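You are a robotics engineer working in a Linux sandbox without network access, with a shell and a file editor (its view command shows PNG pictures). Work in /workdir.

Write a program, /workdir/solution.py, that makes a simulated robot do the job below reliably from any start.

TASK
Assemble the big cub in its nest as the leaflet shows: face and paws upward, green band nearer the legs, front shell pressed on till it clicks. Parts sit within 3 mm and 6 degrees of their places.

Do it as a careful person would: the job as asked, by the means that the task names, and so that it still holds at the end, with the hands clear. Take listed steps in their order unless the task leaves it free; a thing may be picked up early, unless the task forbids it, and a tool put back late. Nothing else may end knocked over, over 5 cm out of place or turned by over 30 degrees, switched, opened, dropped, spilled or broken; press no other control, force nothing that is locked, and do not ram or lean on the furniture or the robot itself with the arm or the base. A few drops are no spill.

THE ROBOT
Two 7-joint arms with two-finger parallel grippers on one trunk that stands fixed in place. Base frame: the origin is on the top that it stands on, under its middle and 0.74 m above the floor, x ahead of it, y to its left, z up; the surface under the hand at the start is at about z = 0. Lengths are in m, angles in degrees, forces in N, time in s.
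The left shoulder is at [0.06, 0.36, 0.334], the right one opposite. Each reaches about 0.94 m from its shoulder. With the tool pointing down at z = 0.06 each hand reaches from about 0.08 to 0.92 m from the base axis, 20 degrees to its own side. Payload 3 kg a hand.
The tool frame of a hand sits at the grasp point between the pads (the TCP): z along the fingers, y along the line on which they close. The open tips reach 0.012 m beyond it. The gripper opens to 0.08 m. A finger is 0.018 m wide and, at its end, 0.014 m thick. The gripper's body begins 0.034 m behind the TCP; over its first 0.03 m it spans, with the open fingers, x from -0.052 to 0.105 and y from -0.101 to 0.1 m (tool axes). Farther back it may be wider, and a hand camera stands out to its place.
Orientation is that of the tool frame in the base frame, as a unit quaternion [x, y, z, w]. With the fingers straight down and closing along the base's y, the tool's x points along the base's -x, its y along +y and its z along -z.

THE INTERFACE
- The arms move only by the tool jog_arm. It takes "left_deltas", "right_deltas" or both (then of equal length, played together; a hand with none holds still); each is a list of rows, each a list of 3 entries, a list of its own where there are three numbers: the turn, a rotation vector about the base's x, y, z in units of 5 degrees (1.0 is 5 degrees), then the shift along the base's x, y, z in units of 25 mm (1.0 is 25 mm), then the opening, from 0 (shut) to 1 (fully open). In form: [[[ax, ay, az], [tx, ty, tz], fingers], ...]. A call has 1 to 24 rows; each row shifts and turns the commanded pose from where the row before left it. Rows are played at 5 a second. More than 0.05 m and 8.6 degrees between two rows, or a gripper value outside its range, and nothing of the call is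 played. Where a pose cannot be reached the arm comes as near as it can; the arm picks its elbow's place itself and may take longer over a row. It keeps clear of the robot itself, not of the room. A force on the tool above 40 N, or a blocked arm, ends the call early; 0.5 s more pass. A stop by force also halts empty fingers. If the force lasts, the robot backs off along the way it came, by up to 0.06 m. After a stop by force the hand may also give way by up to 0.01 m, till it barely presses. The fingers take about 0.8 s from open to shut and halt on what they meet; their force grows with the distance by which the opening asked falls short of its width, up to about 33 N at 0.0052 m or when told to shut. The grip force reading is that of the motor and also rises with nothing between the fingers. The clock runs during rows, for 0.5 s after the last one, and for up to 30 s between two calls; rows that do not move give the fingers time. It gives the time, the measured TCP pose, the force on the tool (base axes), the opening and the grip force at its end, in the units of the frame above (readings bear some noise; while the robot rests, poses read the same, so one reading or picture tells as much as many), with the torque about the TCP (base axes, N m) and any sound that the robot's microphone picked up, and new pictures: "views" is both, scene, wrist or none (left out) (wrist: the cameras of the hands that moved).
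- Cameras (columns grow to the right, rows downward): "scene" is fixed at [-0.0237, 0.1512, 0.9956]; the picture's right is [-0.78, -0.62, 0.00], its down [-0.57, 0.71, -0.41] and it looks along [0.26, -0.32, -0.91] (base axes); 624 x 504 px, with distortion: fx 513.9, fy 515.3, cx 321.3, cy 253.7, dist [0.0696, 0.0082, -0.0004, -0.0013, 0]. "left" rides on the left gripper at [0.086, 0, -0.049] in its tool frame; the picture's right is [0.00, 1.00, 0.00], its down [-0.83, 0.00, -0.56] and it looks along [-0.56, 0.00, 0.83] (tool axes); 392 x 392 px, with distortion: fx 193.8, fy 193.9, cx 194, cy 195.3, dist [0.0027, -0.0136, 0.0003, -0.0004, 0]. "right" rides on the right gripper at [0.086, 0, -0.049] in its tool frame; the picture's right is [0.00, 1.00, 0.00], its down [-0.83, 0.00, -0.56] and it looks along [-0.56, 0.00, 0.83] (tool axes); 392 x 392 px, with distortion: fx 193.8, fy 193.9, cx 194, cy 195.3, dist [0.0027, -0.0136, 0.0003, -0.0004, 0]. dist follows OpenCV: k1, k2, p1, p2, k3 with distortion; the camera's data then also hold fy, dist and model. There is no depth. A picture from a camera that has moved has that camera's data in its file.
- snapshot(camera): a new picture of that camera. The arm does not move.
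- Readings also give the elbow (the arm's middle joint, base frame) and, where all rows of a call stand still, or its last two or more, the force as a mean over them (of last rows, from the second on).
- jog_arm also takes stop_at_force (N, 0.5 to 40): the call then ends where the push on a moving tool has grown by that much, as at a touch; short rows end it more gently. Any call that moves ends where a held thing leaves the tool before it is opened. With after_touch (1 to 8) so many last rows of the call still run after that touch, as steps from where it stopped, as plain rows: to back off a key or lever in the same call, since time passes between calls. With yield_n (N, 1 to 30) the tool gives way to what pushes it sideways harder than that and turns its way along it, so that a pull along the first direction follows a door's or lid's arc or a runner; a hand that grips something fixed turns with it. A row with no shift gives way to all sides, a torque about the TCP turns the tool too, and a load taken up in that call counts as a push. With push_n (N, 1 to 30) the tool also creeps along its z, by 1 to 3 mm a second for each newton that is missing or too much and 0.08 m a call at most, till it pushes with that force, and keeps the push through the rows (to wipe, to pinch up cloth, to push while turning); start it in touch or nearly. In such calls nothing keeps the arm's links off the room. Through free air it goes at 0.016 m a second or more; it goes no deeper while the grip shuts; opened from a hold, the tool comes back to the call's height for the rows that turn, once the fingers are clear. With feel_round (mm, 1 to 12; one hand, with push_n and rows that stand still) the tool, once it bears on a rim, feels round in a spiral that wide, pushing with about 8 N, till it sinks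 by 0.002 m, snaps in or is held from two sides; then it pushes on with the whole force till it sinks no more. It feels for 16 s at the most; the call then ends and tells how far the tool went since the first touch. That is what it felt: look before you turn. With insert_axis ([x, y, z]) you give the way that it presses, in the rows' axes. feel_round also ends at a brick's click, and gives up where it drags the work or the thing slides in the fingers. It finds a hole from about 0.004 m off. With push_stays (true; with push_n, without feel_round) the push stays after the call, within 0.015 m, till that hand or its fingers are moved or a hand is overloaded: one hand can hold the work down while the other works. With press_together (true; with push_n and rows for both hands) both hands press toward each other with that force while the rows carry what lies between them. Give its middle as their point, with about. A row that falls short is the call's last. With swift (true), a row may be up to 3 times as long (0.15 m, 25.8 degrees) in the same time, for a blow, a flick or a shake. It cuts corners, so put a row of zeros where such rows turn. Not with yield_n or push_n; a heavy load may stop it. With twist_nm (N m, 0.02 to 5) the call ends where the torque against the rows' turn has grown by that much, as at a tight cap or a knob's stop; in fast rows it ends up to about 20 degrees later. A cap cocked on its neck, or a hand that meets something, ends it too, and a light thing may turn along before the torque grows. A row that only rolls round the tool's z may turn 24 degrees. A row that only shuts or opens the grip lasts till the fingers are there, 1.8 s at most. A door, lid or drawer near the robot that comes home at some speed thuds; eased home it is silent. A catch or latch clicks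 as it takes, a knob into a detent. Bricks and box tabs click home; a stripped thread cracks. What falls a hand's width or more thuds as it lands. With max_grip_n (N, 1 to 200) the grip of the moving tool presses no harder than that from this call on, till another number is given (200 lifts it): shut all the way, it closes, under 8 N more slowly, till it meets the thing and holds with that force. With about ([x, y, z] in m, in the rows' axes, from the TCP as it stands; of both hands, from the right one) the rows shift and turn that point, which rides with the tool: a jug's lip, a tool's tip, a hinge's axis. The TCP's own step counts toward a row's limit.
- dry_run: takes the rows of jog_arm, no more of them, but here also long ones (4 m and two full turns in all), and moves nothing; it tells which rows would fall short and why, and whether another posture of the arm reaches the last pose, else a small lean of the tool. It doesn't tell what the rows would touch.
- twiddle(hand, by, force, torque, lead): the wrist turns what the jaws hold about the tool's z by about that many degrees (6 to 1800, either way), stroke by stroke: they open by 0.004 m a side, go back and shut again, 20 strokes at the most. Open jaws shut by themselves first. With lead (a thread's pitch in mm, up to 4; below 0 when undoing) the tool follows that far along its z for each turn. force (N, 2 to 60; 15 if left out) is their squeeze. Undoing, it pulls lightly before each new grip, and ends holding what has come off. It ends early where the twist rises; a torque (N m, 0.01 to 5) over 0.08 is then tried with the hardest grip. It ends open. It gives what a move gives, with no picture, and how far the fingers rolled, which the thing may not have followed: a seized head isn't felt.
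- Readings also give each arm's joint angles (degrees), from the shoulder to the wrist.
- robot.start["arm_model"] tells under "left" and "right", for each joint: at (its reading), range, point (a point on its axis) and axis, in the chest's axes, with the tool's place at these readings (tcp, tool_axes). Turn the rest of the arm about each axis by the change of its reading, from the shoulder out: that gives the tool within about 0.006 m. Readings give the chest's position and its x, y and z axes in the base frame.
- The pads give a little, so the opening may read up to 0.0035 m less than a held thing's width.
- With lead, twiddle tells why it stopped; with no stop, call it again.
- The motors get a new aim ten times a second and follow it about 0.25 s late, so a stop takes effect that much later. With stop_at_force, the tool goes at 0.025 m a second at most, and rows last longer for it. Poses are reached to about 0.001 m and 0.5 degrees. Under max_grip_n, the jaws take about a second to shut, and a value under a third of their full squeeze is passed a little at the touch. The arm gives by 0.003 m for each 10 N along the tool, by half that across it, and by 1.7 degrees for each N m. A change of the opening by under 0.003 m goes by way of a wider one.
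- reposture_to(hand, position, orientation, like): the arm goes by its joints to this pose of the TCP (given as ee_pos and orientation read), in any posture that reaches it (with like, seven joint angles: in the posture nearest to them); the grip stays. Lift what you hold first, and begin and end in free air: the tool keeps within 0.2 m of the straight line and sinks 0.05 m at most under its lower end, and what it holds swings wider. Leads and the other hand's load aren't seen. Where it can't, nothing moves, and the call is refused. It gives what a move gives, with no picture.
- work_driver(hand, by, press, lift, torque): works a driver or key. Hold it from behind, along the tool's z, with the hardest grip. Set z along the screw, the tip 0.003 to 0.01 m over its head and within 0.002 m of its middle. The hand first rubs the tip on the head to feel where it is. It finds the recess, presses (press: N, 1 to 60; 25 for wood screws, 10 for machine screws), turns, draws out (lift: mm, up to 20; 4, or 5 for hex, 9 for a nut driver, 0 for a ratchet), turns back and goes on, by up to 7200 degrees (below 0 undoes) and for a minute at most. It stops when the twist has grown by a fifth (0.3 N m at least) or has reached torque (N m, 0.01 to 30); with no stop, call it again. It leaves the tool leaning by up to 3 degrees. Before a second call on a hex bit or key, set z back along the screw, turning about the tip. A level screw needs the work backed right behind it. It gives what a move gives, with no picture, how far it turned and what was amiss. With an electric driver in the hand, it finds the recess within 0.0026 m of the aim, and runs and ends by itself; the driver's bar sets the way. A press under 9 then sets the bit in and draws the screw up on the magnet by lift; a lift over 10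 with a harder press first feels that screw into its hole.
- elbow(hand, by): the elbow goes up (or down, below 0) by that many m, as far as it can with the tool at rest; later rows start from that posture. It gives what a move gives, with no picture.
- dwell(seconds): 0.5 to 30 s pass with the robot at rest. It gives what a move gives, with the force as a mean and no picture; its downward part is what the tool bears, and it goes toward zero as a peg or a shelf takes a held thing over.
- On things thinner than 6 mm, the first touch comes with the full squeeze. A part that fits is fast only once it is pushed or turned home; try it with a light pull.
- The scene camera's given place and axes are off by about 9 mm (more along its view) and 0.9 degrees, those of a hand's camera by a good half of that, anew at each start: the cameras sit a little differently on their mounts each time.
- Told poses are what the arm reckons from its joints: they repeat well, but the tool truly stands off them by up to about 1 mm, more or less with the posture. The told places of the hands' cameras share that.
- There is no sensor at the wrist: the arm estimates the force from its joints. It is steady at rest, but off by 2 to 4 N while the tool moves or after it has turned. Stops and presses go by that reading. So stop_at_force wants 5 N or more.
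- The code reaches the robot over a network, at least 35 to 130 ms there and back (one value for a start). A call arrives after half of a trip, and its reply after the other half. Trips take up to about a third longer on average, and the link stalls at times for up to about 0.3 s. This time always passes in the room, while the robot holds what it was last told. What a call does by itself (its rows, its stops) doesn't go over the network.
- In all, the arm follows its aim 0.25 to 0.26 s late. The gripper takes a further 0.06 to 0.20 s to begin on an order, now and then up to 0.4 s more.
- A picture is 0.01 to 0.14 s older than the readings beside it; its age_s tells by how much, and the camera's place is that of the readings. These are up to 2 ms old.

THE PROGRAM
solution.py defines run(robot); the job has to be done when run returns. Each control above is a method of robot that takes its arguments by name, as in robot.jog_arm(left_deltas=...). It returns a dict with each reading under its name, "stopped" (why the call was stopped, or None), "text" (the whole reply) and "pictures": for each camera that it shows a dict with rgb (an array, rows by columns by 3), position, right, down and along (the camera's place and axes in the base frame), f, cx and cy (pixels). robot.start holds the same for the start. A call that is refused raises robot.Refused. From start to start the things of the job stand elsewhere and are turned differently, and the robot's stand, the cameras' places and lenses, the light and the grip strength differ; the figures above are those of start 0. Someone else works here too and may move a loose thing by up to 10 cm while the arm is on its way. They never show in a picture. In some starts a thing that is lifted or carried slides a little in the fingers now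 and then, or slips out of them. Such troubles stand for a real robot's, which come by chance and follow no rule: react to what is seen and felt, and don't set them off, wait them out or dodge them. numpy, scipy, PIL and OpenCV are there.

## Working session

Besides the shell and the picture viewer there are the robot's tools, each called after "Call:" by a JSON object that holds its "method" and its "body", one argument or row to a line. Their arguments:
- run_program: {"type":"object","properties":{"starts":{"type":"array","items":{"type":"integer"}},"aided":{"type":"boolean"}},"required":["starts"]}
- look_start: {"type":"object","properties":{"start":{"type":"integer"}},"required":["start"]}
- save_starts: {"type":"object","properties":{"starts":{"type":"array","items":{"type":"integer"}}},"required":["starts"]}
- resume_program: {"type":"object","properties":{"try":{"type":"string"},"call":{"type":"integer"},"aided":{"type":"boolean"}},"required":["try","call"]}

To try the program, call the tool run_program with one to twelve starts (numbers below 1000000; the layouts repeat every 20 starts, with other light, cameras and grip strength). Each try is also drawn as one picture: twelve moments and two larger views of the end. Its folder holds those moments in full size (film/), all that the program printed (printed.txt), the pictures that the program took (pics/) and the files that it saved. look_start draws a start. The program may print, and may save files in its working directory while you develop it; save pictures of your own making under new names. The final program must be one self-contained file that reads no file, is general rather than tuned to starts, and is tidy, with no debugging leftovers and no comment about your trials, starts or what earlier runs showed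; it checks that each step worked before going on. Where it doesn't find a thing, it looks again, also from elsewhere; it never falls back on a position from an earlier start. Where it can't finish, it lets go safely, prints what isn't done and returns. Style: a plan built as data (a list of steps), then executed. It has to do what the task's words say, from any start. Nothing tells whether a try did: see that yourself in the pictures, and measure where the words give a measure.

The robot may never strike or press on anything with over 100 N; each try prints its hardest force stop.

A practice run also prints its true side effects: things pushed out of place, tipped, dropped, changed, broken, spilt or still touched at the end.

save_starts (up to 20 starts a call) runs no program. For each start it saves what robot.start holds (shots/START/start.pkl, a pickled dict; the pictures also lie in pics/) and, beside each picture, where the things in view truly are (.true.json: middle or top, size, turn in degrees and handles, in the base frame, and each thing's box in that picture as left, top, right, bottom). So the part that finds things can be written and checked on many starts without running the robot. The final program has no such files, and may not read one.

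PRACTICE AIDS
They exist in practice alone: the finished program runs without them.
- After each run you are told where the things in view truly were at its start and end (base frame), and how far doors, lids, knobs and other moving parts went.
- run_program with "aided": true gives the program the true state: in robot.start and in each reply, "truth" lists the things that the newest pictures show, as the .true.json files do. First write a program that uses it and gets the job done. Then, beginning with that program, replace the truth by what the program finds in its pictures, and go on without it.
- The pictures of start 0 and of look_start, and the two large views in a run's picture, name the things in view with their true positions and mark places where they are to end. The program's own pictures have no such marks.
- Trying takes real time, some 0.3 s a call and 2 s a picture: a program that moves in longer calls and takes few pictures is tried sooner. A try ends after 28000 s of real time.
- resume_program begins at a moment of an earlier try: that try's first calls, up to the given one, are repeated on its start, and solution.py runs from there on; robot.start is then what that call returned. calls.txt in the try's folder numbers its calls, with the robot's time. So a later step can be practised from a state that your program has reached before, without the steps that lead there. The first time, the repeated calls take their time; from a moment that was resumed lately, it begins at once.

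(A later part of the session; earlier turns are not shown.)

```bash
cd /workdir/dev; grep -A40 "DROP" ../runs/025_start13/out.txt | grep -v " jog \| rep " | sed 's/  */ /g' | cut -c1-200 | head -24; echo;  grep -A200 "DROP left" ../runs/025_start10/out.txt | grep "##\|=== ch\|notice\|stopped" | sed 's/  */ /g' | cut -c1-200 | head -40; echo; grep -A200 "DROP right" ../runs/025_start9/out.txt | grep "##\|=== ch\|notice\|stopped" | sed 's/  */ /g' | cut -c1-200 | head -50
```

```text
 110.5 c72 ## DROP back shell ([0.241, 0.08, 0.024], -85.0, 0)
 116.9 c77 look 13 recover/release right
 116.9 c77 notice 13 [('front shell', '[239. 75.6 35.2] [-140.3 0. -180. ]', 1.1), ('head', '[84.4 19.6 0. ] [19.7 0. 0. ]', 0.7), ('front shell', '[311.7 241.6 0. ] [62.4 0. 0. ]', 2.1)] missing ['ba
 127.9 c81 look 14 search/gaze right
 127.9 c81 notice 14 [('back shell', '[237.9 79.5 45. ] [-171.9 0. -180. ]', 1.7), ('front shell', '[311.9 242.1 0. ] [62.1 0. 0. ]', 1.6), ('leg', '[359.7 -50.1 0. ] [-165.3 0. 0. ]', 1.6), ('leg', '
 127.9 c81 === choose back shell [237.9 79.5 45. ] [-171.9 0. -180. ] ('right', 'back shell', 0, 0, 0, -30) 706 0.0638 ASIDE
 140.1 c85 look 15 fetch/hover right
 140.1 c85 notice 15 [('front shell', '[246. 81.2 35.2] [176.5 0. 180. ]', 1.6)] missing ['back shell']
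 140.1 c85 ## the back shell is not as it was last seen
 156.3 c91 look 16 search/gaze left
 156.3 c91 notice 16 [('back shell', '[239.4 79.9 18. ] [11.6 0. 0. ]', 2.6), ('arm', '[ 277.8 -240.8 -0. ] [164.1 0. 0. ]', 2.8)] missing []
 156.3 c91 === choose back shell [239.4 79.9 18. ] [11.6 0. 0. ] ('right', 'back shell', -2, 0, 0, 0) 6 0.0638 
 168.3 c97 look 17 fetch/hover right
 168.3 c97 notice 17 [('front shell', '[235.6 77.9 35.2] [-174.2 0. 180. ]', 1.0), ('head', '[84.4 19.6 0. ] [19.6 0. 0. ]', 0.5)] missing ['back shell']
 168.3 c97 ## the back shell is not as it was last seen
 184.4 c102 look 18 search/gaze left
 184.4 c102 notice 18 [('back shell', '[240.3 79.8 18. ] [177.3 0. 0. ]', 3.0), ('arm', '[ 277.8 -240.4 -0. ] [163.7 0. 0. ]', 2.8)] missing []

 195.7 c123 ## DROP left leg ([0.201, -0.01, 0.016], 142.0, 89)
 201.9 c128 notice 26 [('leg', '[226.2 -13. 8.6] [143.4 -6. -99. ]', 2.2)] missing []
 201.9 c128 === choose left leg [ 374.4 -243.8 -0. ] [-160.2 0. 0. ] ('left', 'leg', 30, 0, 0, 0) 7 0.0337 
 218.3 c137 notice 27 [] missing []
 252.6 c161 === choose right leg [226.2 -13. 8.6] [143.4 -6. -99. ] ('left', 'leg', 32, 0, 0, 0) 39 0.0364 ASIDE
 259.2 c166 notice 35 [] missing []
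 265.0 c168 jog l grip [192.7 -4.6 30.2] [143.5 0. -0.3] F [ 1.9 -1.3 -1.5] op 0.0367 stopped in row 4 (left hand): the force on the tool changed by as much as was asked; the commanded pose now lies o
 265.0 c168 ## the fingers met something on their way to the leg
 266.6 c169 === choose right leg [226.2 -13. 8.6] [143.4 -6. -99. ] ('right', 'leg', 32, 0, 0, 0) 45 0.0364 ASIDE
 279.2 c177 notice 36 [] missing []
 284.4 c179 jog r grip [193.6 -4.2 29.5] [143.3 -0.1 -0.6] F [0.2 0.3 2.1] op 0.0366 stopped in row 4 (right hand): the force on the tool changed by as much as was asked; the commanded pose now lies o
 284.4 c179 ## the fingers met something on their way to the leg
 286.0 c180 === choose right leg [226.2 -13. 8.6] [143.4 -6. -99. ] ('left', 'leg', 32, 0, 0, -10) 81 0.0324 ASIDE
 298.0 c187 notice 37 [] missing []
 303.0 c189 jog l grip [192.8 -4.9 21.2] [143.6 -10.2 -0.2] F [0.5 0.8 1.8] op 0.0326 stopped in row 5 (left hand): the force on the tool changed by as much as was asked; the commanded pose now lies o
 303.0 c189 ## the fingers met something on their way to the leg
 304.6 c190 === choose right leg [226.2 -13. 8.6] [143.4 -6. -99. ] ('left', 'leg', 32, 0, 0, 10) 55 0.0364 ASIDE
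 310.2 c195 notice 38 [('leg', '[228.4 -13.1 8.6] [144.8 -6. -99. ]', 1.7)] missing []
 315.8 c197 jog l grip [193.8 -4.6 29.1] [144.8 10. -0. ] F [-1. 0.6 0.7] op 0.0367 stopped in row 4 (left hand): the force on the tool changed by as much as was asked; the commanded pose now lies on 
 315.8 c197 ## the fingers met something on their way to the leg
 324.1 c202 ## not done: fit right leg, fit left arm, fit right arm, fit head, true up, fit front shell, press home, true up, stand clear

 328.5 c207 ## DROP right leg ([0.252, 0.085, 0.036], 60.0, 38)
 334.7 c212 notice 42 [('arm', '[213.1 94. 31.7] [-18.8 -8. 180. ]', 2.3)] missing ['leg']
 347.3 c216 notice 43 [] missing ['leg']
 362.2 c223 notice 44 [] missing ['leg']
 374.4 c230 notice 45 [] missing ['leg']
 393.5 c237 notice 46 [('arm', '[257.8 62. 30.1] [142.1 0. 111. ]', 4.5)] missing ['leg']
 404.2 c241 notice 47 [('arm', '[393.1 25.6 -0. ] [-49. 0. 0.]', 4.0)] missing ['leg']
 415.3 c246 notice 48 [('arm', '[392.4 27.5 -0. ] [-50.9 0. 0. ]', 3.8)] missing ['leg']
 427.3 c250 notice 49 [] missing ['leg']
 439.5 c256 notice 50 [] missing ['leg']
 447.4 c262 notice 51 [('arm', '[391.9 25.7 -0. ] [-47.3 0. 0. ]', 1.9)] missing ['leg']
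 455.4 c267 notice 52 [('arm', '[392.3 28.5 -0. ] [-49. 0. 0.]', 2.3)] missing ['leg']
 466.2 c272 notice 53 [] missing ['leg']
 475.7 c277 notice 54 [] missing ['leg']
 481.8 c281 notice 55 [] missing ['leg']
 488.4 c285 notice 56 [] missing ['leg']
 497.6 c291 notice 57 [] missing ['leg']
 497.6 c291 ## found no leg that a hand can take
 502.2 c295 notice 58 [('leg', '[274.8 73.9 18. ] [160.9 0. 0. ]', 10.9)] missing []
 502.2 c295 === choose right leg [274.8 73.9 18. ] [160.9 0. 0. ] ('left', 'leg', 31, 90, 0, 40) 289 0.0588 ASIDE
 514.6 c300 notice 59 [('arm', '[391.4 26.7 -0. ] [-49.1 0. 0. ]', 1.5)] missing []
 523.4 c302 jog l grip [253.5 77.6 38.2] [-109.1 40.1 0.3] F [-0.1 0.3 1.6] op 0.059 stopped in row 6 (left hand): the force on the tool changed by as much as was asked; the commanded pose now lies on
 523.4 c302 ## the fingers met something on their way to the leg
 525.0 c303 === choose right leg [274.8 73.9 18. ] [160.9 0. 0. ] ('left', 'leg', 31, 90, 0, 50) 297 0.0588 ASIDE
 530.3 c307 notice 60 [('arm', '[391.2 26.9 0. ] [-48.5 0. 0. ]', 1.3)] missing []
 541.3 c309 jog l grip [253.7 77.1 38. ] [-108.8 50.1 0.2] F [-0.9 -0.3 0.5] op 0.059 stopped in row 6 (left hand): the force on the tool changed by as much as was asked; the commanded pose now lies o
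 541.3 c309 ## the fingers met something on their way to the leg
 546.9 c312 ## not done: fit right leg, fit left arm, fit right arm, fit head, true up, fit front shell, press home, true up, stand clear
```

```bash
cd /workdir; ls; ls dev; cat dev/mkd.sh; wc -l dev/{geo,kin,shapes,room,hands,see,find,job,dbg,inj}.py; cat dev/geo.py dev/shapes.py
```

```text
dev
pics
runs
shots
solution.py
start0
v
v.png
H6.npy
H6.pkl
base.py
bot1.py
dbg.py
e1.py
e10.py
e11.py
e12.py
e13.py
e14.py
e15.py
e16.py
e2.py
e3.py
e4.py
e5.py
e6.py
e7.py
e8.py
e9.py
ed.py
f3.py
find.py
find_v3.py
fit.json
fit2.py
fitshape.py
geo.py
hands.py
inj.py
job.py
job_v1.py
job_v2.py
job_v3.py
kin.py
lay.pkl
m1.py
m2.py
m3.py
m4.py
mk.sh
mkd.sh
mklay.py
obs.pkl
off.py
room.py
see.py
see0.py
shapes.py
shapes0.py
sheet.py
show.sh
slides.py
t1.py
t10.py
t11.py
t12.py
t13.py
t14.py
t15.py
t16.py
t2.py
t3.py
t4.py
t5.py
t6.py
t7.py
t8.py
t9.py
top.py
truth.pkl
view.py
vis.py
#!/bin/bash
/workdir/dev/mk.sh geo.py kin.py shapes.py room.py hands.py see.py find.py job.py "$@"; cd /workdir; python3 -c "import solution"
  281 dev/geo.py
  124 dev/kin.py
  133 dev/shapes.py
   91 dev/room.py
  217 dev/hands.py
   82 dev/see.py
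  198 dev/find.py
  640 dev/job.py
   61 dev/dbg.py
   17 dev/inj.py
 1844 total
import collections
import contextlib
import copy
import itertools

import cv2
import numpy as np
from scipy import ndimage
from scipy.sparse.csgraph import dijkstra
from scipy.spatial import cKDTree
from scipy.spatial.transform import Rotation

MM = 0.001


# ---------------------------------------------------------------- poses (4 x 4 matrices)

def pose(rot=None, pos=(0, 0, 0)):
    m = np.eye(4)
    if rot is not None:
        m[:3, :3] = rot
    m[:3, 3] = pos
    return m


def turn(axis, degrees):
    return pose(Rotation.from_euler(axis, degrees, degrees=True).as_matrix())


def shift(x=0.0, y=0.0, z=0.0):
    return pose(pos=(x, y, z))


def flat(x, y, yaw, z=0.0):
    return shift(x, y, z) @ turn("z", yaw)


def twist(v):
    """The pose given by a shift (m) and a rotation vector (rad)."""
    return pose(Rotation.from_rotvec(v[3:6]).as_matrix(), v[:3])


def untwist(m):
    return np.r_[m[:3, 3], Rotation.from_matrix(m[:3, :3]).as_rotvec()]


def carried(m):
    """The matrix that carries a twist from the frame m into the frame that m is given in."""
    out = np.zeros((6, 6))
    out[:3, :3] = out[3:, 3:] = m[:3, :3]
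    out[:3, 3:] = np.cross(m[:3, 3], m[:3, :3].T).T
    return out


def inv(m):
    return pose(m[:3, :3].T, -m[:3, :3].T @ m[:3, 3])


def apply(m, points):
    """Points moved by a pose, or by each of many."""
    return np.asarray(points) @ m[:3, :3].T + m[:3, 3] if m.ndim == 2 else \
        points @ np.swapaxes(m[:, :3, :3], 1, 2) + m[:, None, :3, 3]


def yaw_of(m):
    return np.degrees(np.arctan2(m[1, 0], m[0, 0]))


def level(m, z=0.0):
    return flat(m[0, 3], m[1, 3], yaw_of(m), z)


def tilt_of(m):
    return np.degrees(np.arccos(np.clip(m[2, 2], -1, 1)))


def angle_of(m):
    return np.degrees(np.linalg.norm(untwist(m)[3:]))


def wrap(degrees):
    return (degrees + 180) % 360 - 180


# ---------------------------------------------------------------- shapes (given in mm)

TABLE, CREAM, RIM, BORE, TAN, BROWN, GREEN, PURPLE, PLATE, MARK, PAD, OTHER = range(12)
COLOURS = np.array([(54, 75, 92), (190, 178, 142), (225, 212, 172), (55, 52, 40), (160, 122, 80), (55, 40, 34),
                    (32, 98, 55), (120, 60, 165), (62, 64, 62), (185, 190, 180), (35, 35, 35), (0, 0, 0)], float)


def loft(rings, paint):
    """A surface through closed rings of points; paint is one colour, or one for each strip."""
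    rings = np.asarray(rings, float)
    n, m = rings.shape[:2]
    i, j = np.mgrid[:n - 1, :m]
    a, b = i * m + j, i * m + (j + 1) % m
    faces = np.concatenate([np.stack([a, b, b + m], -1), np.stack([a, b + m, a + m], -1)]).reshape(-1, 3)
    paint = np.asarray(paint)
    paint = np.broadcast_to(paint[:, None] if paint.ndim == 1 else paint, (n - 1, m))
    return rings.reshape(-1, 3), faces, np.tile(paint.ravel(), 2)


def oval(x, y, z, a, b=None, yaw=0.0, n=24):
    t = np.linspace(0, 2 * np.pi, n, endpoint=False)
    return apply(flat(x, y, yaw, z), np.c_[a * np.cos(t), (a if b is None else b) * np.sin(t), 0 * t])


def onto_blob(points, x, y, z, a, b, c, along=2.0, across=2.0):
    """Points moved towards or away from the middle of a superellipsoid till they lie on it."""
    d = points - (x, y, z)
    q = np.abs(d / (a, b, c)) + 1e-9
    size = (q[..., 0] ** along + (q[..., 1] ** across + q[..., 2] ** across) ** (along / across)) ** (1 / along)
    return d / size[..., None] + (x, y, z)


def blob(spec, paint=CREAM, n=14):
    u, t = np.meshgrid(np.linspace(0, np.pi, n + 1), np.linspace(0, 2 * np.pi, 2 * n, endpoint=False), indexing="ij")
    ball = np.stack([np.cos(u), np.sin(u) * np.cos(t), np.sin(u) * np.sin(t)], -1)
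    return loft(onto_blob(ball * spec[3:6] + spec[:3], *spec), paint)


def spot(spec, x, y, z, a, b, paint, lean=0.0):
    """A patch of colour on a blob, round the point (x, y, z)."""
    discs = [apply(shift(x, y, z) @ turn("y", lean), oval(0, 0, 0, a * k, b * k, n=16)) for k in (0, 0.5, 1)]
    skin = np.array(spec, float)
    skin[3:6] += 0.15
    return loft(onto_blob(np.array(discs), *skin), paint)


def box(x0, x1, y0, y1, z0, z1, paint):
    corners = np.array([(x0, y0), (x1, y0), (x1, y1), (x0, y1)], float)
    middle = np.tile(corners.mean(0), (4, 1))
    return loft([np.c_[c, [z] * 4] for c, z in ((middle, z0), (corners, z0), (corners, z1), (middle, z1))], paint)


def thinned(points, cell):
    """In each cell of a grid, the point that lies farthest out."""
    points = points[np.argsort(-np.linalg.norm(points - points.mean(0), axis=1))]
    return points[np.unique(np.floor(points / cell), axis=0, return_index=True)[1]]


class Shape:
    def __init__(self, pieces):
        first = np.cumsum([0] + [len(p[0]) for p in pieces])
        self.points = np.concatenate([p[0] for p in pieces]) * MM
        self.faces = np.concatenate([p[1] + k for p, k in zip(pieces, first)])
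        self.paint = np.concatenate([p[2] for p in pieces])
        self.middle = (self.points.min(0) + self.points.max(0)) / 2
        skin = np.concatenate([self.points, self.points[self.faces].mean(1)])
        self.cloud, self.sketch = thinned(skin, 3 * MM), thinned(skin, 9 * MM)


# ---------------------------------------------------------------- pictures

class Picture:
    """An undistorted picture, with its camera's told pose."""

    def __init__(self, data):
        self.focal = np.array([data["f"], data.get("fy", data["f"])])
        self.centre = np.array([data["cx"], data["cy"]])
        k = np.array([[self.focal[0], 0, self.centre[0]], [0, self.focal[1], self.centre[1]], [0, 0, 1]])
        self.size = np.array(data["rgb"].shape[1::-1])
        maps = cv2.initUndistortRectifyMap(k, np.array(data.get("dist", [0] * 5), float), None, k,
                                           tuple(self.size), cv2.CV_32FC1)
        self.rgb = cv2.remap(np.asarray(data["rgb"], np.float32), *maps, cv2.INTER_CUBIC,
                             borderMode=cv2.BORDER_REPLICATE)
        axes = np.stack([data["right"], data["down"], data["along"]], 1)
        self.told = pose(Rotation.from_matrix(axes).as_matrix(), data["position"])

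    def project(self, points):
        return points[..., :2] / np.maximum(points[..., 2:], 1e-3) * self.focal + self.centre

    def rays(self, pixels):
        flat_ = (np.asarray(pixels, float) - self.centre) / self.focal
        return np.concatenate([flat_, np.ones(flat_.shape[:-1] + (1,))], -1)

    def sample(self, pixels):
        p = pixels.astype(np.float32)
        return cv2.remap(self.rgb, p[..., 0], p[..., 1], cv2.INTER_CUBIC, borderMode=cv2.BORDER_REPLICATE)

    def window(self, points, margin):
        pixels = self.project(points)
        low = np.clip(np.floor(pixels.min(0) - margin), 0, self.size - 2)
        return low, np.clip(np.ceil(pixels.max(0) + margin), low + 1, self.size - 1)


class Drawing:
    """Shapes as a picture's camera sees them; items are (shape, its pose in the camera's frame)."""

    def __init__(self, picture, items, window, scale):
        self.picture, self.scale, self.origin = picture, scale, window[0]
        width, height = ((window[1] - window[0]) * scale).astype(int) + 1
        corners = np.concatenate([apply(m, s.points)[s.faces] for s, m in items])
        owner = np.concatenate([np.full(len(s.faces), i) for i, (s, _) in enumerate(items)] + [[-1]])
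        paint = np.concatenate([s.paint for s, _ in items] + [[TABLE]])
        normal = np.cross(corners[:, 1] - corners[:, 0], corners[:, 2] - corners[:, 0])
        offset = (normal * corners[:, 0]).sum(1)
        flat_ = (picture.project(corners) - self.origin) * scale
        top = np.clip(np.ceil(flat_[..., 1].min(1)), 0, height).astype(int)
        rows = np.clip(np.ceil(flat_[..., 1].max(1)), 0, height).astype(int) - top
        rows[(corners[..., 2].min(1) < 0.005) | (np.abs(offset) < 1e-16)] = 0
        rows[(flat_[..., 0].max(1) < 0) | (flat_[..., 0].min(1) > width)] = 0
        face, y = spread(top, rows)
        a, b = flat_[face], flat_[face][:, [1, 2, 0]]
        with np.errstate(all="ignore"):
            x = a[..., 0] + (y[:, None] - a[..., 1]) * (b[..., 0] - a[..., 0]) / (b[..., 1] - a[..., 1])
        crosses = (a[..., 1] <= y[:, None]) != (b[..., 1] <= y[:, None])
        left = np.clip(np.ceil(np.where(crosses, x, np.inf).min(1)), 0, width).astype(int)
        right = np.clip(np.ceil(np.where(crosses, x, -np.inf).max(1)), 0, width).astype(int)
        plane = normal[face] / offset[face, None]
        at_zero = (plane * picture.rays(np.c_[0 * y, y] / scale + self.origin)).sum(1)
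        span, x = spread(left, np.maximum(right - left, 0))
        nearness = at_zero[span] + x * (plane[:, 0] / (scale * picture.focal[0]))[span]
        key = np.zeros(width * height, np.int64)
        np.maximum.at(key, y[span] * width + x, (np.clip(nearness * 1e6, 1, 1e9).astype(np.int64) << 20) + face[span])
        key = key.reshape(height, width)
        self.face = np.where(key > 0, key & 0xFFFFF, -1)
        self.depth = 1e6 / np.maximum(key >> 20, 1)
        self.owner, self.paint = owner[self.face], paint[self.face]

    def pixels(self, x, y):
        return np.stack([x, y], -1) / self.scale + self.origin

    def outline(self, wanted, clear=2.0):
        """Points where a colour of a wanted item ends: place, normal in the picture, colours and item."""
        label = self.paint
        found = []
        for dy, dx in ((0, 1), (1, 0)):
            y, x = np.nonzero(label[dy:, dx:] != label[:label.shape[0] - dy, :label.shape[1] - dx])
            keep = (x if dy else y) % self.scale == 0
            y, x = y[keep], x[keep]
            swap = self.depth[y + dy, x + dx] < self.depth[y, x]
            found.append(np.c_[x + dx * swap, y + dy * swap, x + dx * ~swap, y + dy * ~swap])
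        x, y, ox, oy = np.concatenate(found).T
        reach = int(np.ceil(clear * self.scale)) + 2
        keep = np.isin(self.owner[y, x], wanted) & (np.minimum(x, y) > reach)
        keep &= (x < label.shape[1] - reach - 1) & (y < label.shape[0] - reach - 1)
        x, y, ox, oy = x[keep], y[keep], ox[keep], oy[keep]
        inner, outer = label[y, x], label[oy, ox]
        dy, dx = np.mgrid[-self.scale - 1:self.scale + 2, -self.scale - 1:self.scale + 2].reshape(2, -1)
        weight = np.exp(-(dx * dx + dy * dy) / self.scale ** 2)
        normal = sum((same * weight) @ np.c_[dx, dy] for same in (
            label[oy[:, None] + dy, ox[:, None] + dx] == outer[:, None],
            -1.0 * (label[y[:, None] + dy, x[:, None] + dx] == inner[:, None])))
        normal /= np.linalg.norm(normal, axis=1, keepdims=True) + 1e-9
        keep = (inner != OTHER) & (outer != OTHER) & (np.abs((normal * np.c_[ox - x, oy - y]).sum(1)) > 0.65)
        for side, own in ((-1, inner), (1, outer)):
            for far in (0.5, 1.0):
                step = np.rint(normal * side * far * clear * self.scale).astype(int)
                seen = label[y + step[:, 1], x + step[:, 0]]
                keep &= (seen == own) | (np.isin(seen, (CREAM, RIM)) & np.isin(own, (CREAM, RIM)) & (
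                    ~np.isin(inner + outer - own, (CREAM, RIM))))
        place = self.picture.rays(self.pixels((x + ox) / 2, (y + oy) / 2)) * self.depth[y, x, None]
        return dict(place=place[keep], normal=normal[keep], inner=inner[keep], outer=outer[keep],
                    owner=self.owner[y, x][keep], face=self.face[y, x][keep])


def spread(first, count):
    """For runs of whole numbers: each member's run, and the member."""
    run = np.repeat(np.arange(len(count)), count)
    return run, np.arange(len(run)) + (first - (np.cumsum(count) - count))[run]


def find_edges(picture, pixels, normal, inner, outer, reach):
    """How far along each normal the picture changes from the inner colour to the outer, and how strongly."""
    step = 0.25
    u = np.arange(-reach - 2, reach + 2 + step / 2, step)
    contrast = COLOURS[inner] - COLOURS[outer]
    contrast /= np.linalg.norm(contrast, axis=1, keepdims=True)
    along = normal[:, ::-1] * (1, -1)
    line = pixels[:, None] + u[:, None] * normal[:, None]
    colours = sum(picture.sample(line + k * along[:, None]) for k in (-0.7, 0, 0.7)) / 3
    slope = -ndimage.gaussian_filter1d((colours * contrast[:, None]).sum(2), 0.5 / step, 1, order=1) / step
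    peaks = np.zeros_like(slope)
    peaks[:, 1:-1] = np.where((slope[:, 1:-1] >= slope[:, :-2]) & (slope[:, 1:-1] > slope[:, 2:]), slope[:, 1:-1], 0)
    score = np.sqrt(np.maximum(peaks, 0)) * np.exp(-0.5 * (u / reach) ** 2) * (np.abs(u) <= reach)
    best, rows = np.clip(score.argmax(1), 1, len(u) - 2), np.arange(len(pixels))
    before, at, after = (slope[rows, best + k] for k in (-1, 0, 1))
    fraction = np.clip(0.5 * (before - after) / np.minimum(before - 2 * at + after, -1e-6), -0.5, 0.5)
    return u[best] + fraction * step, np.where(score.max(1) > 0, at, 0)
from geo import *


# ---------------------------------------------------------------- the cub's parts and its nest
# A part's frame lies on what it rests on. That of a limb or the head is under its eyelet, x towards its body;
# those of the shells and the nest are in their middle, x towards the head.

NEST_TOP = 18.0
POCKET_FLOOR = 10.0
NEST_BOX = (-0.072, -0.075, -1), (0.092, 0.075, NEST_TOP * MM)
LEAFLET_LEAN = 32.0
SHELL_FLOOR, SHELL_RIM, POST_TOP = 13.5, 21.1, 27.0
POSTS = {"left leg": (-15.6, 9.5, 150), "right leg": (-15.6, -9.5, -150), "left arm": (9, 13.5, 70),
         "right arm": (9, -13.5, -70), "head": (19, 0, 0)}  # x, y and the way the part points


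def eyelet(height):
    low, high = height - 3.5, height + 3.5
    rings = [oval(0, 0, z, r) for r, z in ((2.9, low), (5.45, low), (5.45, high), (2.9, high), (2.9, low))]
    return [loft(rings, [CREAM, CREAM, CREAM, BORE]), box(4, 18, -3.35, 3.35, low, high, CREAM)]


def arm_shape():
    body = np.array([30.2, 0, 8.6, 17.8, 8.4, 8.8, 2.6, 2.85])
    return Shape(eyelet(9.1) + [blob(body), spot(body, 39.7, 0, 16, 3.75, 3.35, TAN)])


def leg_shape():
    body = np.array([29.75, 0, 8.9, 17.3, 9.85, 9.1, 2.7, 2.95])
    foot = np.array([40.6, 0, 16.7, 7.6, 8.9, 10.1, 2.35, 2.5])
    toes = [spot(foot, 42.2, y, z, a, b, TAN) for y, z, a, b in ((0, 26, 1.65, 1.45), (4.1, 25, 1.4, 1.2),
                                                                 (-4.1, 25, 1.4, 1.2))]
    return Shape(eyelet(8.9) + [blob(body), blob(foot), spot(foot, 48, 0, 15, 6, 6, TAN, 90)] + toes)


def head_shape():
    pieces = eyelet(9.2) + [blob(np.array([33.15, 0, 14.4, 20.15, 23.6, 16.6, 2.18, 2.21]), n=18),
                            blob(np.array([28, 0, 28, 6.5, 8.5, 5]), n=8),
                            blob(np.array([29.8, 0, 34.5, 1.9, 2.75, 1.5]), BROWN, 6)]
    for side in (-1, 1):
        ear = np.array([49.45, 17.8 * side, 15.3, 7.4, 7.45, 4.5])
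        pieces += [blob(ear, n=10), spot(ear, 53.1, 20.3 * side, 20.3, 4.35, 4.45, TAN),
                   blob(np.array([38.1, 9.15 * side, 29.6, 2.1, 2.1, 1.2]), BROWN, 6)]
    points, faces, paint = blob(np.array([6.6, 0, 0, 4.4, 4.95, 3.7]), PURPLE, 6)
    pieces += [(apply(shift(49, 0, 27.8) @ turn("y", 37.5) @ turn("z", 72 * k), points), faces, paint)
               for k in range(5)]
    return Shape(pieces + [blob(np.array([49, 0, 27.8, 3, 3, 2]), PURPLE, 4)])


def front_shape():
    a, b = 28.85, 24.85
    band = np.arccos(np.array([14.03, 1.9]) / a)
    cuts = -a * np.cos(np.r_[np.linspace(0, band[0], 10), np.linspace(*band, 4)[1:-1], np.linspace(band[1], np.pi, 18)])
    rings = []
    for x in cuts:
        y = b * np.sqrt(max(1 - (x / a) ** 2, 0)) * np.cos(np.linspace(0, np.pi, 25))
        z = 4.5 + 12.75 * np.maximum(1 - np.hypot(x / a, y / b) ** 2.45, 0) ** (1 / 2.6)
        rings.append(np.c_[np.full(27, x), np.r_[y, y[-1], y[0]], np.r_[z, 0, 0]])
    paint = np.full((len(cuts) - 1, 27), CREAM)
    paint[9:12, :25] = paint[9:12, 26] = GREEN
    return Shape([loft(rings, paint)])


def back_shape():
    a, b = 28.62, 24.7
    pieces = [loft([oval(0, 0, z, a * k, b * k, n=48) for k, z in (
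        (0, 0), (0.81, 0), (0.895, 2), (0.967, 4.5), (1.008, 8), (1, SHELL_FLOOR), (0, SHELL_FLOOR))], CREAM)]
    for first, last in ((12, 54), (76, 134), (158, 202), (226, 284), (306, 348)):
        t = np.radians(np.linspace(first, last, 10))
        rings = np.stack([np.c_[(a - inset) * np.cos(t), (b - inset) * np.sin(t), z + 0 * t] for inset, z in (
            (0, SHELL_FLOOR), (0, SHELL_RIM), (2.05, SHELL_RIM), (2.05, SHELL_FLOOR))], 1)
        ends = [np.tile(rings[k].mean(0), (1, 4, 1)) for k in (0, -1)]
        paint = np.full((11, 4), CREAM)
        paint[1:-1, 1] = RIM
        pieces.append(loft(np.concatenate([ends[0], rings, ends[1]]), paint))
    return Shape(pieces + [loft([oval(x, y, z, r, n=12) for r, z in (
        (2.6, SHELL_FLOOR), (2.6, POST_TOP - 2), (1.5, POST_TOP), (0, POST_TOP))], CREAM) for x, y, _ in POSTS.values()])


MARKS = [(53, 0, 20.8, 24.75, 0)] + [(x, y * side, a, b, yaw * side) for x, y, a, b, yaw in (
    (19.72, 43.23, 17.27, 9.87, 70), (-43.43, 25.29, 17.27, 11.35, 150), (68.38, 17.85, 7.86, 7.86, 0)) for side in (1, -1)]


def nest_shape():
    corners = [oval(x, y, 0, 8, n=48)[12 * k:12 * k + 12] for k, (x, y) in enumerate(
        ((84, 67), (-64, 67), (-64, -67), (84, -67)))]
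    foot = np.concatenate(corners)
    pocket = [oval(0, 0, z, a, b, n=48) for z, a, b in ((NEST_TOP, 31, 27), (NEST_TOP - 2, 29.6, 25.6), (POCKET_FLOOR, 28, 24), (POCKET_FLOOR, 0, 0))]
    return Shape([loft([foot, foot + (0, 0, NEST_TOP)] + pocket, PLATE)]
                 + [box(-13, 13, 75 * side, 98 * side, 0, 7, OTHER) for side in (1, -1)]
                 + [loft([oval(x, y, NEST_TOP + 0.1, a * k, b * k, yaw, n=48) for k in (0, 1)], MARK)
                    for x, y, a, b, yaw in MARKS])


def finger_shape(opening):
    """Generous outlines of the fingers and the palm in the tool frame, for what they may hide."""
    gap = opening / MM / 2
    return Shape([box(-11, 11, side * (gap - 1), side * (gap + 17), -13, 14, OTHER) for side in (1, -1)]
                 + [box(-13, 13, side * (gap + 2), side * (gap + 32), -45, -5, OTHER) for side in (1, -1)]
                 + [box(-35, 35, -60, 60, -60, -34, OTHER)])


NEST = nest_shape()
LEAFLET = Shape([box(0, 5, -220, 220, -10, 330, OTHER)])


class Kind:
    """A kind of part, with lengths given in mm.

    bulk is its middle, girth the range of its half width in a picture, roll how many degrees it may roll as the
    pads shut on it, and rise how far over its middle the TCP stays. holds are the ways to grip it for its seat:
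    where along it, how far turned from straight across, and a cost. grips are all the places along it where it can
    be gripped, and falls the roll and pitch with which it may come to lie if it is not upright. A limb has a barrel:
    where along it a fingertip can roll it, and its radius."""

    def __init__(self, name, shape, bulk, girth, roll, rise, holds, grips, falls, barrel=()):
        self.name, self.shape, self.roll, self.rise, self.holds = name, shape, roll, rise * MM, holds
        self.bulk, self.girth, self.barrel = np.array(bulk) * MM, np.array(girth) * MM, [k * MM for k in barrel]
        skews = (0, 20, -20, 40, -40) + (() if barrel else (65, -65))
        self.any_holds = [(bulk[0], 90, 200 if barrel else 30)] + [
            (x, skew, 3 * abs(x - grips[0]) + 2.5 * abs(skew)) for x in grips for skew in skews]
        turns = [turn("y", pitch) @ turn("x", roll) for roll, pitch in falls]
        self.rests = [np.eye(4)] + [shift(z=-apply(m, shape.points)[:, 2].min()) @ m for m in turns]


BACK = Kind("back shell", back_shape(), (0, 0, 12), (14, 40), 0.5, 11.5, [(-2, 0, 0), (0, 90, 60)], [0], [(180, 0)])
FRONT = Kind("front shell", front_shape(), (0, 0, 8), (14, 40), 1, 5.5, [(-3, 0, 0), (0, 90, 60)], [0], [(180, 0)])
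HEAD = Kind("head", head_shape(), (33, 0, 14.5), (13, 40), 2, 4.5, [(33, 0, 0)], [33], [(150, -15), (-150, -15)])
LEG = Kind("leg", leg_shape(), (31, 0, 9.5), (0, 17), 3, 5, [(30, 0, 0), (36, 0, 40)], [24, 32, 43, 2],
           [(99, -6), (-99, -6)], (19, 9.8))
ARM = Kind("arm", arm_shape(), (30, 0, 8.7), (0, 17), 6, 5.8, [(30, 0, 0), (35, 0, 40)], [30, 20, 43, 2],
           [(111, 0), (-111, 0), (180, -8)], (30, 8.8))
KINDS = {kind.name: kind for kind in (BACK, FRONT, HEAD, LEG, ARM)}
```

```bash
cd /workdir; cat dev/see.py
```

```text
from hands import *


# ---------------------------------------------------------------- fitting shapes to pictures

TRUST = np.ones((OTHER + 1, OTHER + 1))  # how much an edge between two colours counts
for pair, trust in (((BORE, TABLE), 0), ((BORE, PLATE), 0), ((BORE, MARK), 0), ((PLATE, TABLE), 0), ((CREAM, MARK), 0),
                    ((RIM, MARK), 0), ((RIM, CREAM), 0.3), ((PURPLE, CREAM), 0.3), ((PURPLE, TABLE), 0.3)):
    TRUST[pair] = TRUST[pair[::-1]] = trust
JITTER = np.diag([0.15 * MM] * 3 + [0.0007] * 3 + [0.08]) ** 2  # of one picture: shift, turn and bloom (pixels)


def spreads(along, across, up, roll, pitch, yaw):
    """How far a guess may be off in its own frame, given in mm and degrees."""
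    return np.r_[np.array([along, across, up]) * MM, np.radians([roll, pitch, yaw])]


def compare(look, shape, place, others, reach):
    """Normal equations for the twist, in the camera's frame, that lays a shape's outline on the picture's edges.

    Also gives how much of the outline is to be seen and how much of it lies on an edge, in pixels."""
    view = inv(look.eye)
    items = [(s, view @ m) for s, m in [(shape, place), *others, *look.fingers]]
    edge = Drawing(look, items, look.window(apply(items[0][1], shape.points), 8), 3).outline([0], 1.5)
    trust = TRUST[edge["inner"], edge["outer"]]
    if not trust.any():
        return np.zeros((6, 6)), np.zeros(6), np.zeros(2)
    at, inner, outer, normal = (edge[k][trust > 0] for k in ("place", "inner", "outer", "normal"))
    offset, strength = find_edges(look, look.project(at), normal, inner, outer, reach)
    bloom = np.sign(COLOURS[inner].sum(1) - COLOURS[outer].sum(1))
    normal = normal * look.focal
    slope = np.c_[normal, -(normal * at[:, :2]).sum(1) / at[:, 2]] / at[:, 2:]
    jacobian, error, trust = np.c_[slope, np.cross(at, slope), bloom], offset - 0.12 * bloom, trust[trust > 0]
    weight = trust * np.clip(strength / 15, 0, 1) / (1 + (error / (0.2 * reach)) ** 2) / 0.36
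    normals = jacobian.T @ (jacobian * weight[:, None])
    soften = np.linalg.inv(np.eye(7) + normals @ JITTER)
    return ((soften @ normals)[:6, :6], (soften @ jacobian.T @ (weight * error))[:6],
            np.array([trust.sum(), trust @ ((np.abs(error) < 0.8) & (strength > 4))]))


class Fit:
    """The pose in which a shape best explains a picture.

    The guess's spread, and the nudge with which the search begins, are taken about a frame of the shape."""

    def __init__(self, look, shape, guess, spread, others=(), reach=3.0, about=np.eye(4), nudge=np.eye(4)):
        scaled = carried(inv(about)) / np.asarray(spread)[:, None]
        self.place, prior = guess @ about @ nudge @ inv(about), scaled.T @ scaled
        for reach in np.geomspace(reach, 1.5, int(2.5 + 2.5 * np.log(reach))):
            normals, pull, counts = compare(look, shape, self.place, others, reach)
            carry = carried(inv(look.eye) @ self.place)
            pull = carry.T @ pull - prior @ untwist(inv(guess) @ self.place)
            self.place = self.place @ twist(np.linalg.solve(prior + carry.T @ normals @ carry, pull))
        self.seen, self.match = counts[0], counts[1] / (counts[0] + 10)


def best_fit(enough, fits):
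    """The first of some fits whose match is good enough, or else the best."""
    best = None
    for fit in fits:
        best = fit if best is None or fit.match > best.match + 0.04 else best
        if best.match > enough:
            break
    return best


def calibrate(hand, sightings):
    """From pictures of the nest, each with the pose fitted to it: how the hand's camera truly sits, and the nest."""
    views = [(look, inv(look.eye) @ place, *compare(look, NEST, place, (), 1.5)[:2])
             for look, place in sightings]
    prior = np.diag(np.r_[spreads(5, 5, 12, 0.7, 0.7, 0.7), spreads(50, 50, 0.01, 0.01, 0.01, 20)] ** -2.0)
    guess = nest = level(sightings[-1][1])
    for _ in range(4):
        normals, pull = prior.copy(), -prior @ np.r_[untwist(hand.correction), untwist(inv(guess) @ nest)]
        for look, fitted, a, b in views:
            expected = inv(look.eye) @ nest
            carry = np.c_[-np.eye(6), carried(expected)]
            normals += carry.T @ a @ carry
            pull += carry.T @ (b + a @ untwist(fitted @ inv(expected)))
        step = np.linalg.solve(normals, pull)
        hand.correction, nest = hand.correction @ twist(step[:6]), nest @ twist(step[6:])
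    return nest
```

```bash
cd /workdir; cat dev/find.py
```

```text
from see import *


# ---------------------------------------------------------------- finding things in pictures

def ramp(values, low, high):
    return np.clip((values - low) / (high - low), 0, 1)


def widen(image, pixels):
    return cv2.dilate(image.astype(np.float32), np.ones((2 * pixels + 1,) * 2))


def hues(look):
    """For each pixel: how warm, how green and how bright it is."""
    r, g, b = np.moveaxis(np.maximum(cv2.GaussianBlur(look.rgb, (0, 0), 0.6), 0) + 3, 2, 0)
    return (r - b) / (r + b), (2 * g - r - b) / (2 * g + r + b), (r + g + b) / 3


def find_leaflet(looks):
    """The middle of the leaflet's lower edge, as a pose; None if there is no such edge."""
    maps = []
    for look in looks:
        warm, _, bright = hues(look)
        paper = ramp(warm, -0.15, -0.05) * ramp(bright, 70, 100)
        maps.append((paper - ramp(warm, -0.12, -0.2)) * (look.paints() == TABLE))
    along, up = np.linspace(-0.2, 0.2, 21), np.linspace(0.01, 0.12, 6)
    best, grids = np.array([0.42, 0.03, 0]), ((0.2, 0.3, 24), (0.02, 0.03, 3))
    for span, margins in zip(grids, ((0.012,), (0.003, 0.006))):
        pairs = [[(0, y, m * side) for y in along] + [(0, e * (0.21 - m * side), z) for e in (1, -1) for z in up]
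                 for side in (1, -1) for m in margins]
        points = apply(turn("y", LEAFLET_LEAN), np.concatenate(pairs))
        tries = best + np.mgrid[-1:1:41j, -1:1:31j, -1:1:13j].reshape(3, -1).T * span
        seen = apply(np.array([turn("z", yaw) for yaw in tries[:13, 2]]), points) + (tries[::13] * (1, 1, 0))[:, None, None]
        score = sum(look.read_at(m, seen.reshape(-1, 3)).reshape(len(tries), 2, -1).mean(2) @ (1, -1)
                    for look, m in zip(looks, maps))
        best = tries[score.argmax()]
    return flat(*best) if score.max() > 0.25 * len(looks) else None


def find_nest(look):
    """The nest as one picture shows it, by the marks on its top; None if it doesn't."""
    cell, half = 0.003, 150
    grid = np.dstack([*(np.mgrid[-half:half, -half:half] * cell), np.full((2 * half, 2 * half), NEST_TOP * MM)])
    plate = np.mgrid[-24:31, -25:26].transpose(1, 2, 0) * cell / MM
    marks = np.any([np.linalg.norm((plate - (x, y)) @ turn("z", yaw)[:2, :2] / (a, b), axis=2) < 1
                    for x, y, a, b, yaw in MARKS], 0)
    pattern = np.where(marks, 1 / marks.sum(), -1 / (~marks).sum()).astype(np.float32)
    warm, _, bright = hues(look)
    light = ((2 * ramp(bright, 90, 150) - 1) * ramp(warm, -0.2, -0.1) * (look.paints() == TABLE)).astype(np.float32)
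    tries = []
    for yaw in range(0, 360, 6):
        frame = flat(0.25, 0, yaw)
        score = cv2.matchTemplate(look.read_at(light, apply(frame, grid)), pattern, cv2.TM_CCORR)
        i, j = np.unravel_index(score.argmax(), score.shape)
        tries.append((score[i, j], frame @ shift((i - half + 24) * cell, (j - half + 25) * cell)))
    guess = max(tries, key=lambda t: t[0])[1]
    fit = Fit(look, NEST, guess, spreads(15, 15, 20, 1, 1, 5), reach=12)
    return fit.place if fit.match > 0.75 else None


# What each colour shows: a part, green, purple and tan.
SIGNS = np.zeros((OTHER + 1, 4), np.float32)
SIGNS[[CREAM, RIM, TAN, BROWN, GREEN, PURPLE], 0] = SIGNS[GREEN, 1] = SIGNS[PURPLE, 2] = SIGNS[TAN, 3] = 1


class Part:
    """A part where it was last seen; its doubt is the size of a pixel there."""

    def __init__(self, kind, place, doubt=0.0):
        self.kind, self.place, self.doubt = kind, place, doubt

    @property
    def bulk(self):
        return apply(self.place, self.kind.bulk)

    @property
    def item(self):
        return self.kind.shape, self.place


def lying(kind, spot, floor, yaw, rest, doubt):
    """A part that rests on a floor with its middle over a spot."""
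    return Part(kind, flat(*spot[:2], yaw, floor) @ shift(*-apply(rest, kind.bulk)[:2]) @ rest, doubt)


class Finder:
    """Finds the loose parts in a picture. Known are the shapes and poses of what else may show in it."""

    def __init__(self, look, known, floor_at, expected=()):
        self.look, self.known, self.floor_at, self.expected = look, known, floor_at, expected
        warm, green, bright = hues(look)
        self.warm, paints = warm, look.paints(known)
        cream = ramp(cv2.GaussianBlur(warm, (0, 0), 0.8), 0.055, 0.085) * ramp(bright, 40, 70)
        glare = widen(cream, 10) * ramp(bright, 100, 130) * (1 - widen(paints == MARK, 3))
        colours = [ramp(green, 0.07, 0.13) * ramp(bright, 20, 35), ramp(-green, 0.05, 0.13) * ramp(bright, 25, 45)]
        part = np.maximum.reduce([np.maximum(widen(cream, 1), glare) * ramp(warm, -0.13, 0.02), *colours])
        part = cv2.morphologyEx(part, cv2.MORPH_CLOSE, np.ones((3, 3)), iterations=2)
        self.signs = np.dstack([part, *colours, ramp(warm, 0.16, 0.25) * part]).astype(np.float32)
        self.open = np.isin(paints, (TABLE, PLATE, MARK))
        self.bare = ((warm < -0.17) & (green < 0.1) & (paints == TABLE)) | (np.isin(paints, (PLATE, MARK)) & (part < 0.2))

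    def parts(self):
        look, found = self.look, []
        left = ((self.signs[..., 0] > 0.5) & self.open).astype(np.uint8)
        rays = look.rays(np.dstack(np.indices(left.shape)[::-1])) @ look.eye[:3, :3].T
        depth = (look.eye[2, 3] - 0.012) / np.maximum(-rays[..., 2], 1e-3)
        spots, size = look.eye[:3, 3] + rays * depth[..., None], depth / look.focal[0]
        left[(np.linalg.norm(rays, axis=2) > -2.5 * rays[..., 2]) | (np.abs(spots[..., 1]) > 0.55)] = 0
        for _ in range(60):
            girth = cv2.distanceTransform(left, cv2.DIST_L2, 5) * size
            y, x = (int(k) for k in np.unravel_index(girth.argmax(), girth.shape))
            if girth[y, x] < 0.0055:
                break
            around = cv2.circle(0 * left, (x, y), int((girth[y, x] + 0.012) / size[y, x]), 1, 2) > 0
            part = self.identify((x, y), girth[y, x]) if self.bare[around].mean() > 0.3 else None
            cv2.circle(left, (x, y), int((girth[y, x] + 0.004) / size[y, x]), 0, -1)
            if part is not None:
                found.append(part)
                covered = look.paints([part.item]) != TABLE
                self.open &= ~covered
                left[widen(covered, 2) > 0] = 0
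        return found

    def identify(self, pixel, girth):
        """The part, and its pose, that best explains the patch round a pixel; None if none does."""
        look = self.look
        floor = self.floor_at(look.point_at(pixel, 0.03))
        spot = look.point_at(pixel, floor + 0.012)
        size = apply(inv(look.eye), spot)[2] / look.focal[0]
        slide, slant = int(0.012 / size) + 1, np.linalg.norm(spot - look.eye[:3, 3]) / (look.eye[2, 3] - spot[2])
        gains = np.pad((2 * self.signs - 1) * self.open[..., None], [(slide, slide)] * 2 + [(0, 0)])
        ways = []
        for kind in (kind for kind in KINDS.values() if kind.girth[0] < girth < kind.girth[1]):
            scores = [self.overlay(gains, slide, lying(kind, spot, floor, 15 * k, kind.rests[0], size))[0]
                      for k in range(24)]
            best = int(np.argmax(scores))
            ways += [(kind, 15 * k) for k in (best, max(range(best + 11, best + 14), key=lambda k: scores[k % 24]))]
        found = [self.refine(Part(old.kind, old.place, size)) for old in self.expected
                 if np.linalg.norm(look.point_at(pixel, old.bulk[2]) - old.bulk) < 0.02 + 0.012 * slant]
        score, part = 0, None
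        for rests in (slice(0, 1), slice(1, None)):
            tries = [self.overlay(gains, slide, lying(kind, spot, floor, yaw, rest, size))
                     for kind, yaw in ways for rest in kind.rests[rests]]
            found += [self.refine(self.overlay(gains, slide, part)[1]) for score, part in tries
                      if score > 0.75 * max(t[0] for t in tries)]
            score, sure, part = max(found, key=lambda t: t[0], default=(0, False, None))
            if sure:
                break
        if score > 0 and not sure:
            upright = lying(part.kind, part.bulk, floor, yaw_of(part.place), part.kind.rests[0], size)
            part = max((score, sure, part), self.refine(upright), key=lambda t: t[0])[2]
        return part if score > 0 else None

    def signs_of(self, part, scale):
        shape, view = part.kind.shape, inv(self.look.eye) @ part.place
        drawing = Drawing(self.look, [(shape, view)], self.look.window(apply(view, shape.sketch), 4), scale)
        return drawing.origin.astype(int), SIGNS[drawing.paint]

    def overlay(self, gains, slide, part):
        """Slides a part to where it fits the colours best, and tells how well it does."""
        (x, y), signs = self.signs_of(part, 1)
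        score = cv2.matchTemplate(gains[y:y + signs.shape[0] + 2 * slide, x:x + signs.shape[1] + 2 * slide], signs,
                                  cv2.TM_CCORR)
        dy, dx = np.unravel_index(cv2.GaussianBlur(score, (0, 0), slide / 8).argmax(), score.shape)
        self.move_to(part, self.look.project(apply(inv(self.look.eye), part.bulk)) + (dx - slide, dy - slide))
        return score.max(), part

    def move_to(self, part, pixel):
        part.place = shift(*self.look.point_at(pixel, part.bulk[2]) - part.bulk) @ part.place

    def refine(self, part):
        """Lays a part's outline on the edges. Gives how much it explains (0 if it doesn't fit), if that is sure, and it."""
        about, upright = pose(part.place[:3, :3].T, part.kind.bulk), tilt_of(part.place) < 10
        spread = spreads(4, 4, 0.4, 0.5, 0.5, 10) if upright else spreads(4, 4, 1.5, 5, 5, 10)
        for _ in range(3):
            fit = Fit(self.look, part.kind.shape, part.place, spread, self.known, np.clip(0.004 / part.doubt, 2.5, 10),
                      about)
            step = (apply(fit.place, part.kind.bulk) - part.bulk) * (1, 1, 0)
            spin = turn("z", yaw_of(fit.place @ inv(part.place)))
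            part.place = shift(*part.bulk + step) @ spin @ shift(*-part.bulk) @ part.place
            if not 0.3 < fit.match < 0.8 or np.linalg.norm(step) < 0.5 * part.doubt:
                break
        (x, y), signs = self.signs_of(Part(part.kind, fit.place), 2)
        self.move_to(part, self.look.project(apply(inv(self.look.eye) @ fit.place, part.kind.bulk)))
        signs = cv2.GaussianBlur(signs, (0, 0), 1.4)[::2, ::2]
        window = np.s_[y:y + signs.shape[0], x:x + signs.shape[1]]
        shown = signs * self.open[window][..., None]
        score = ((2 * self.signs[window] - signs) * shown).sum((0, 1)) @ (1, 2, 2, 1)
        whole = shown[..., 0].sum() / (signs[..., 0].sum() + 1e-6)
        part.doubt /= (whole * fit.match) ** 2 + 1e-6
        good = score > 0.7 * (signs * shown).sum() and fit.match > 0.55 and whole > (0.7 if upright else 0.92)
        likely = 1 if upright else 0.88
        paw, skin = (shown[..., 3] > 0.5), (shown[..., 0] > 0.95)
        if part.kind is ARM and paw.sum() > 20:
            contrast = np.percentile(self.warm[window][paw], 70) - np.median(self.warm[window][skin | paw])
            likely *= 0.8 + 0.3 * ramp(contrast, 0.015, 0.04)
        return score * (0.5 + fit.match) * good * likely, good and fit.match > 0.8 and likely >= 1, part
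```

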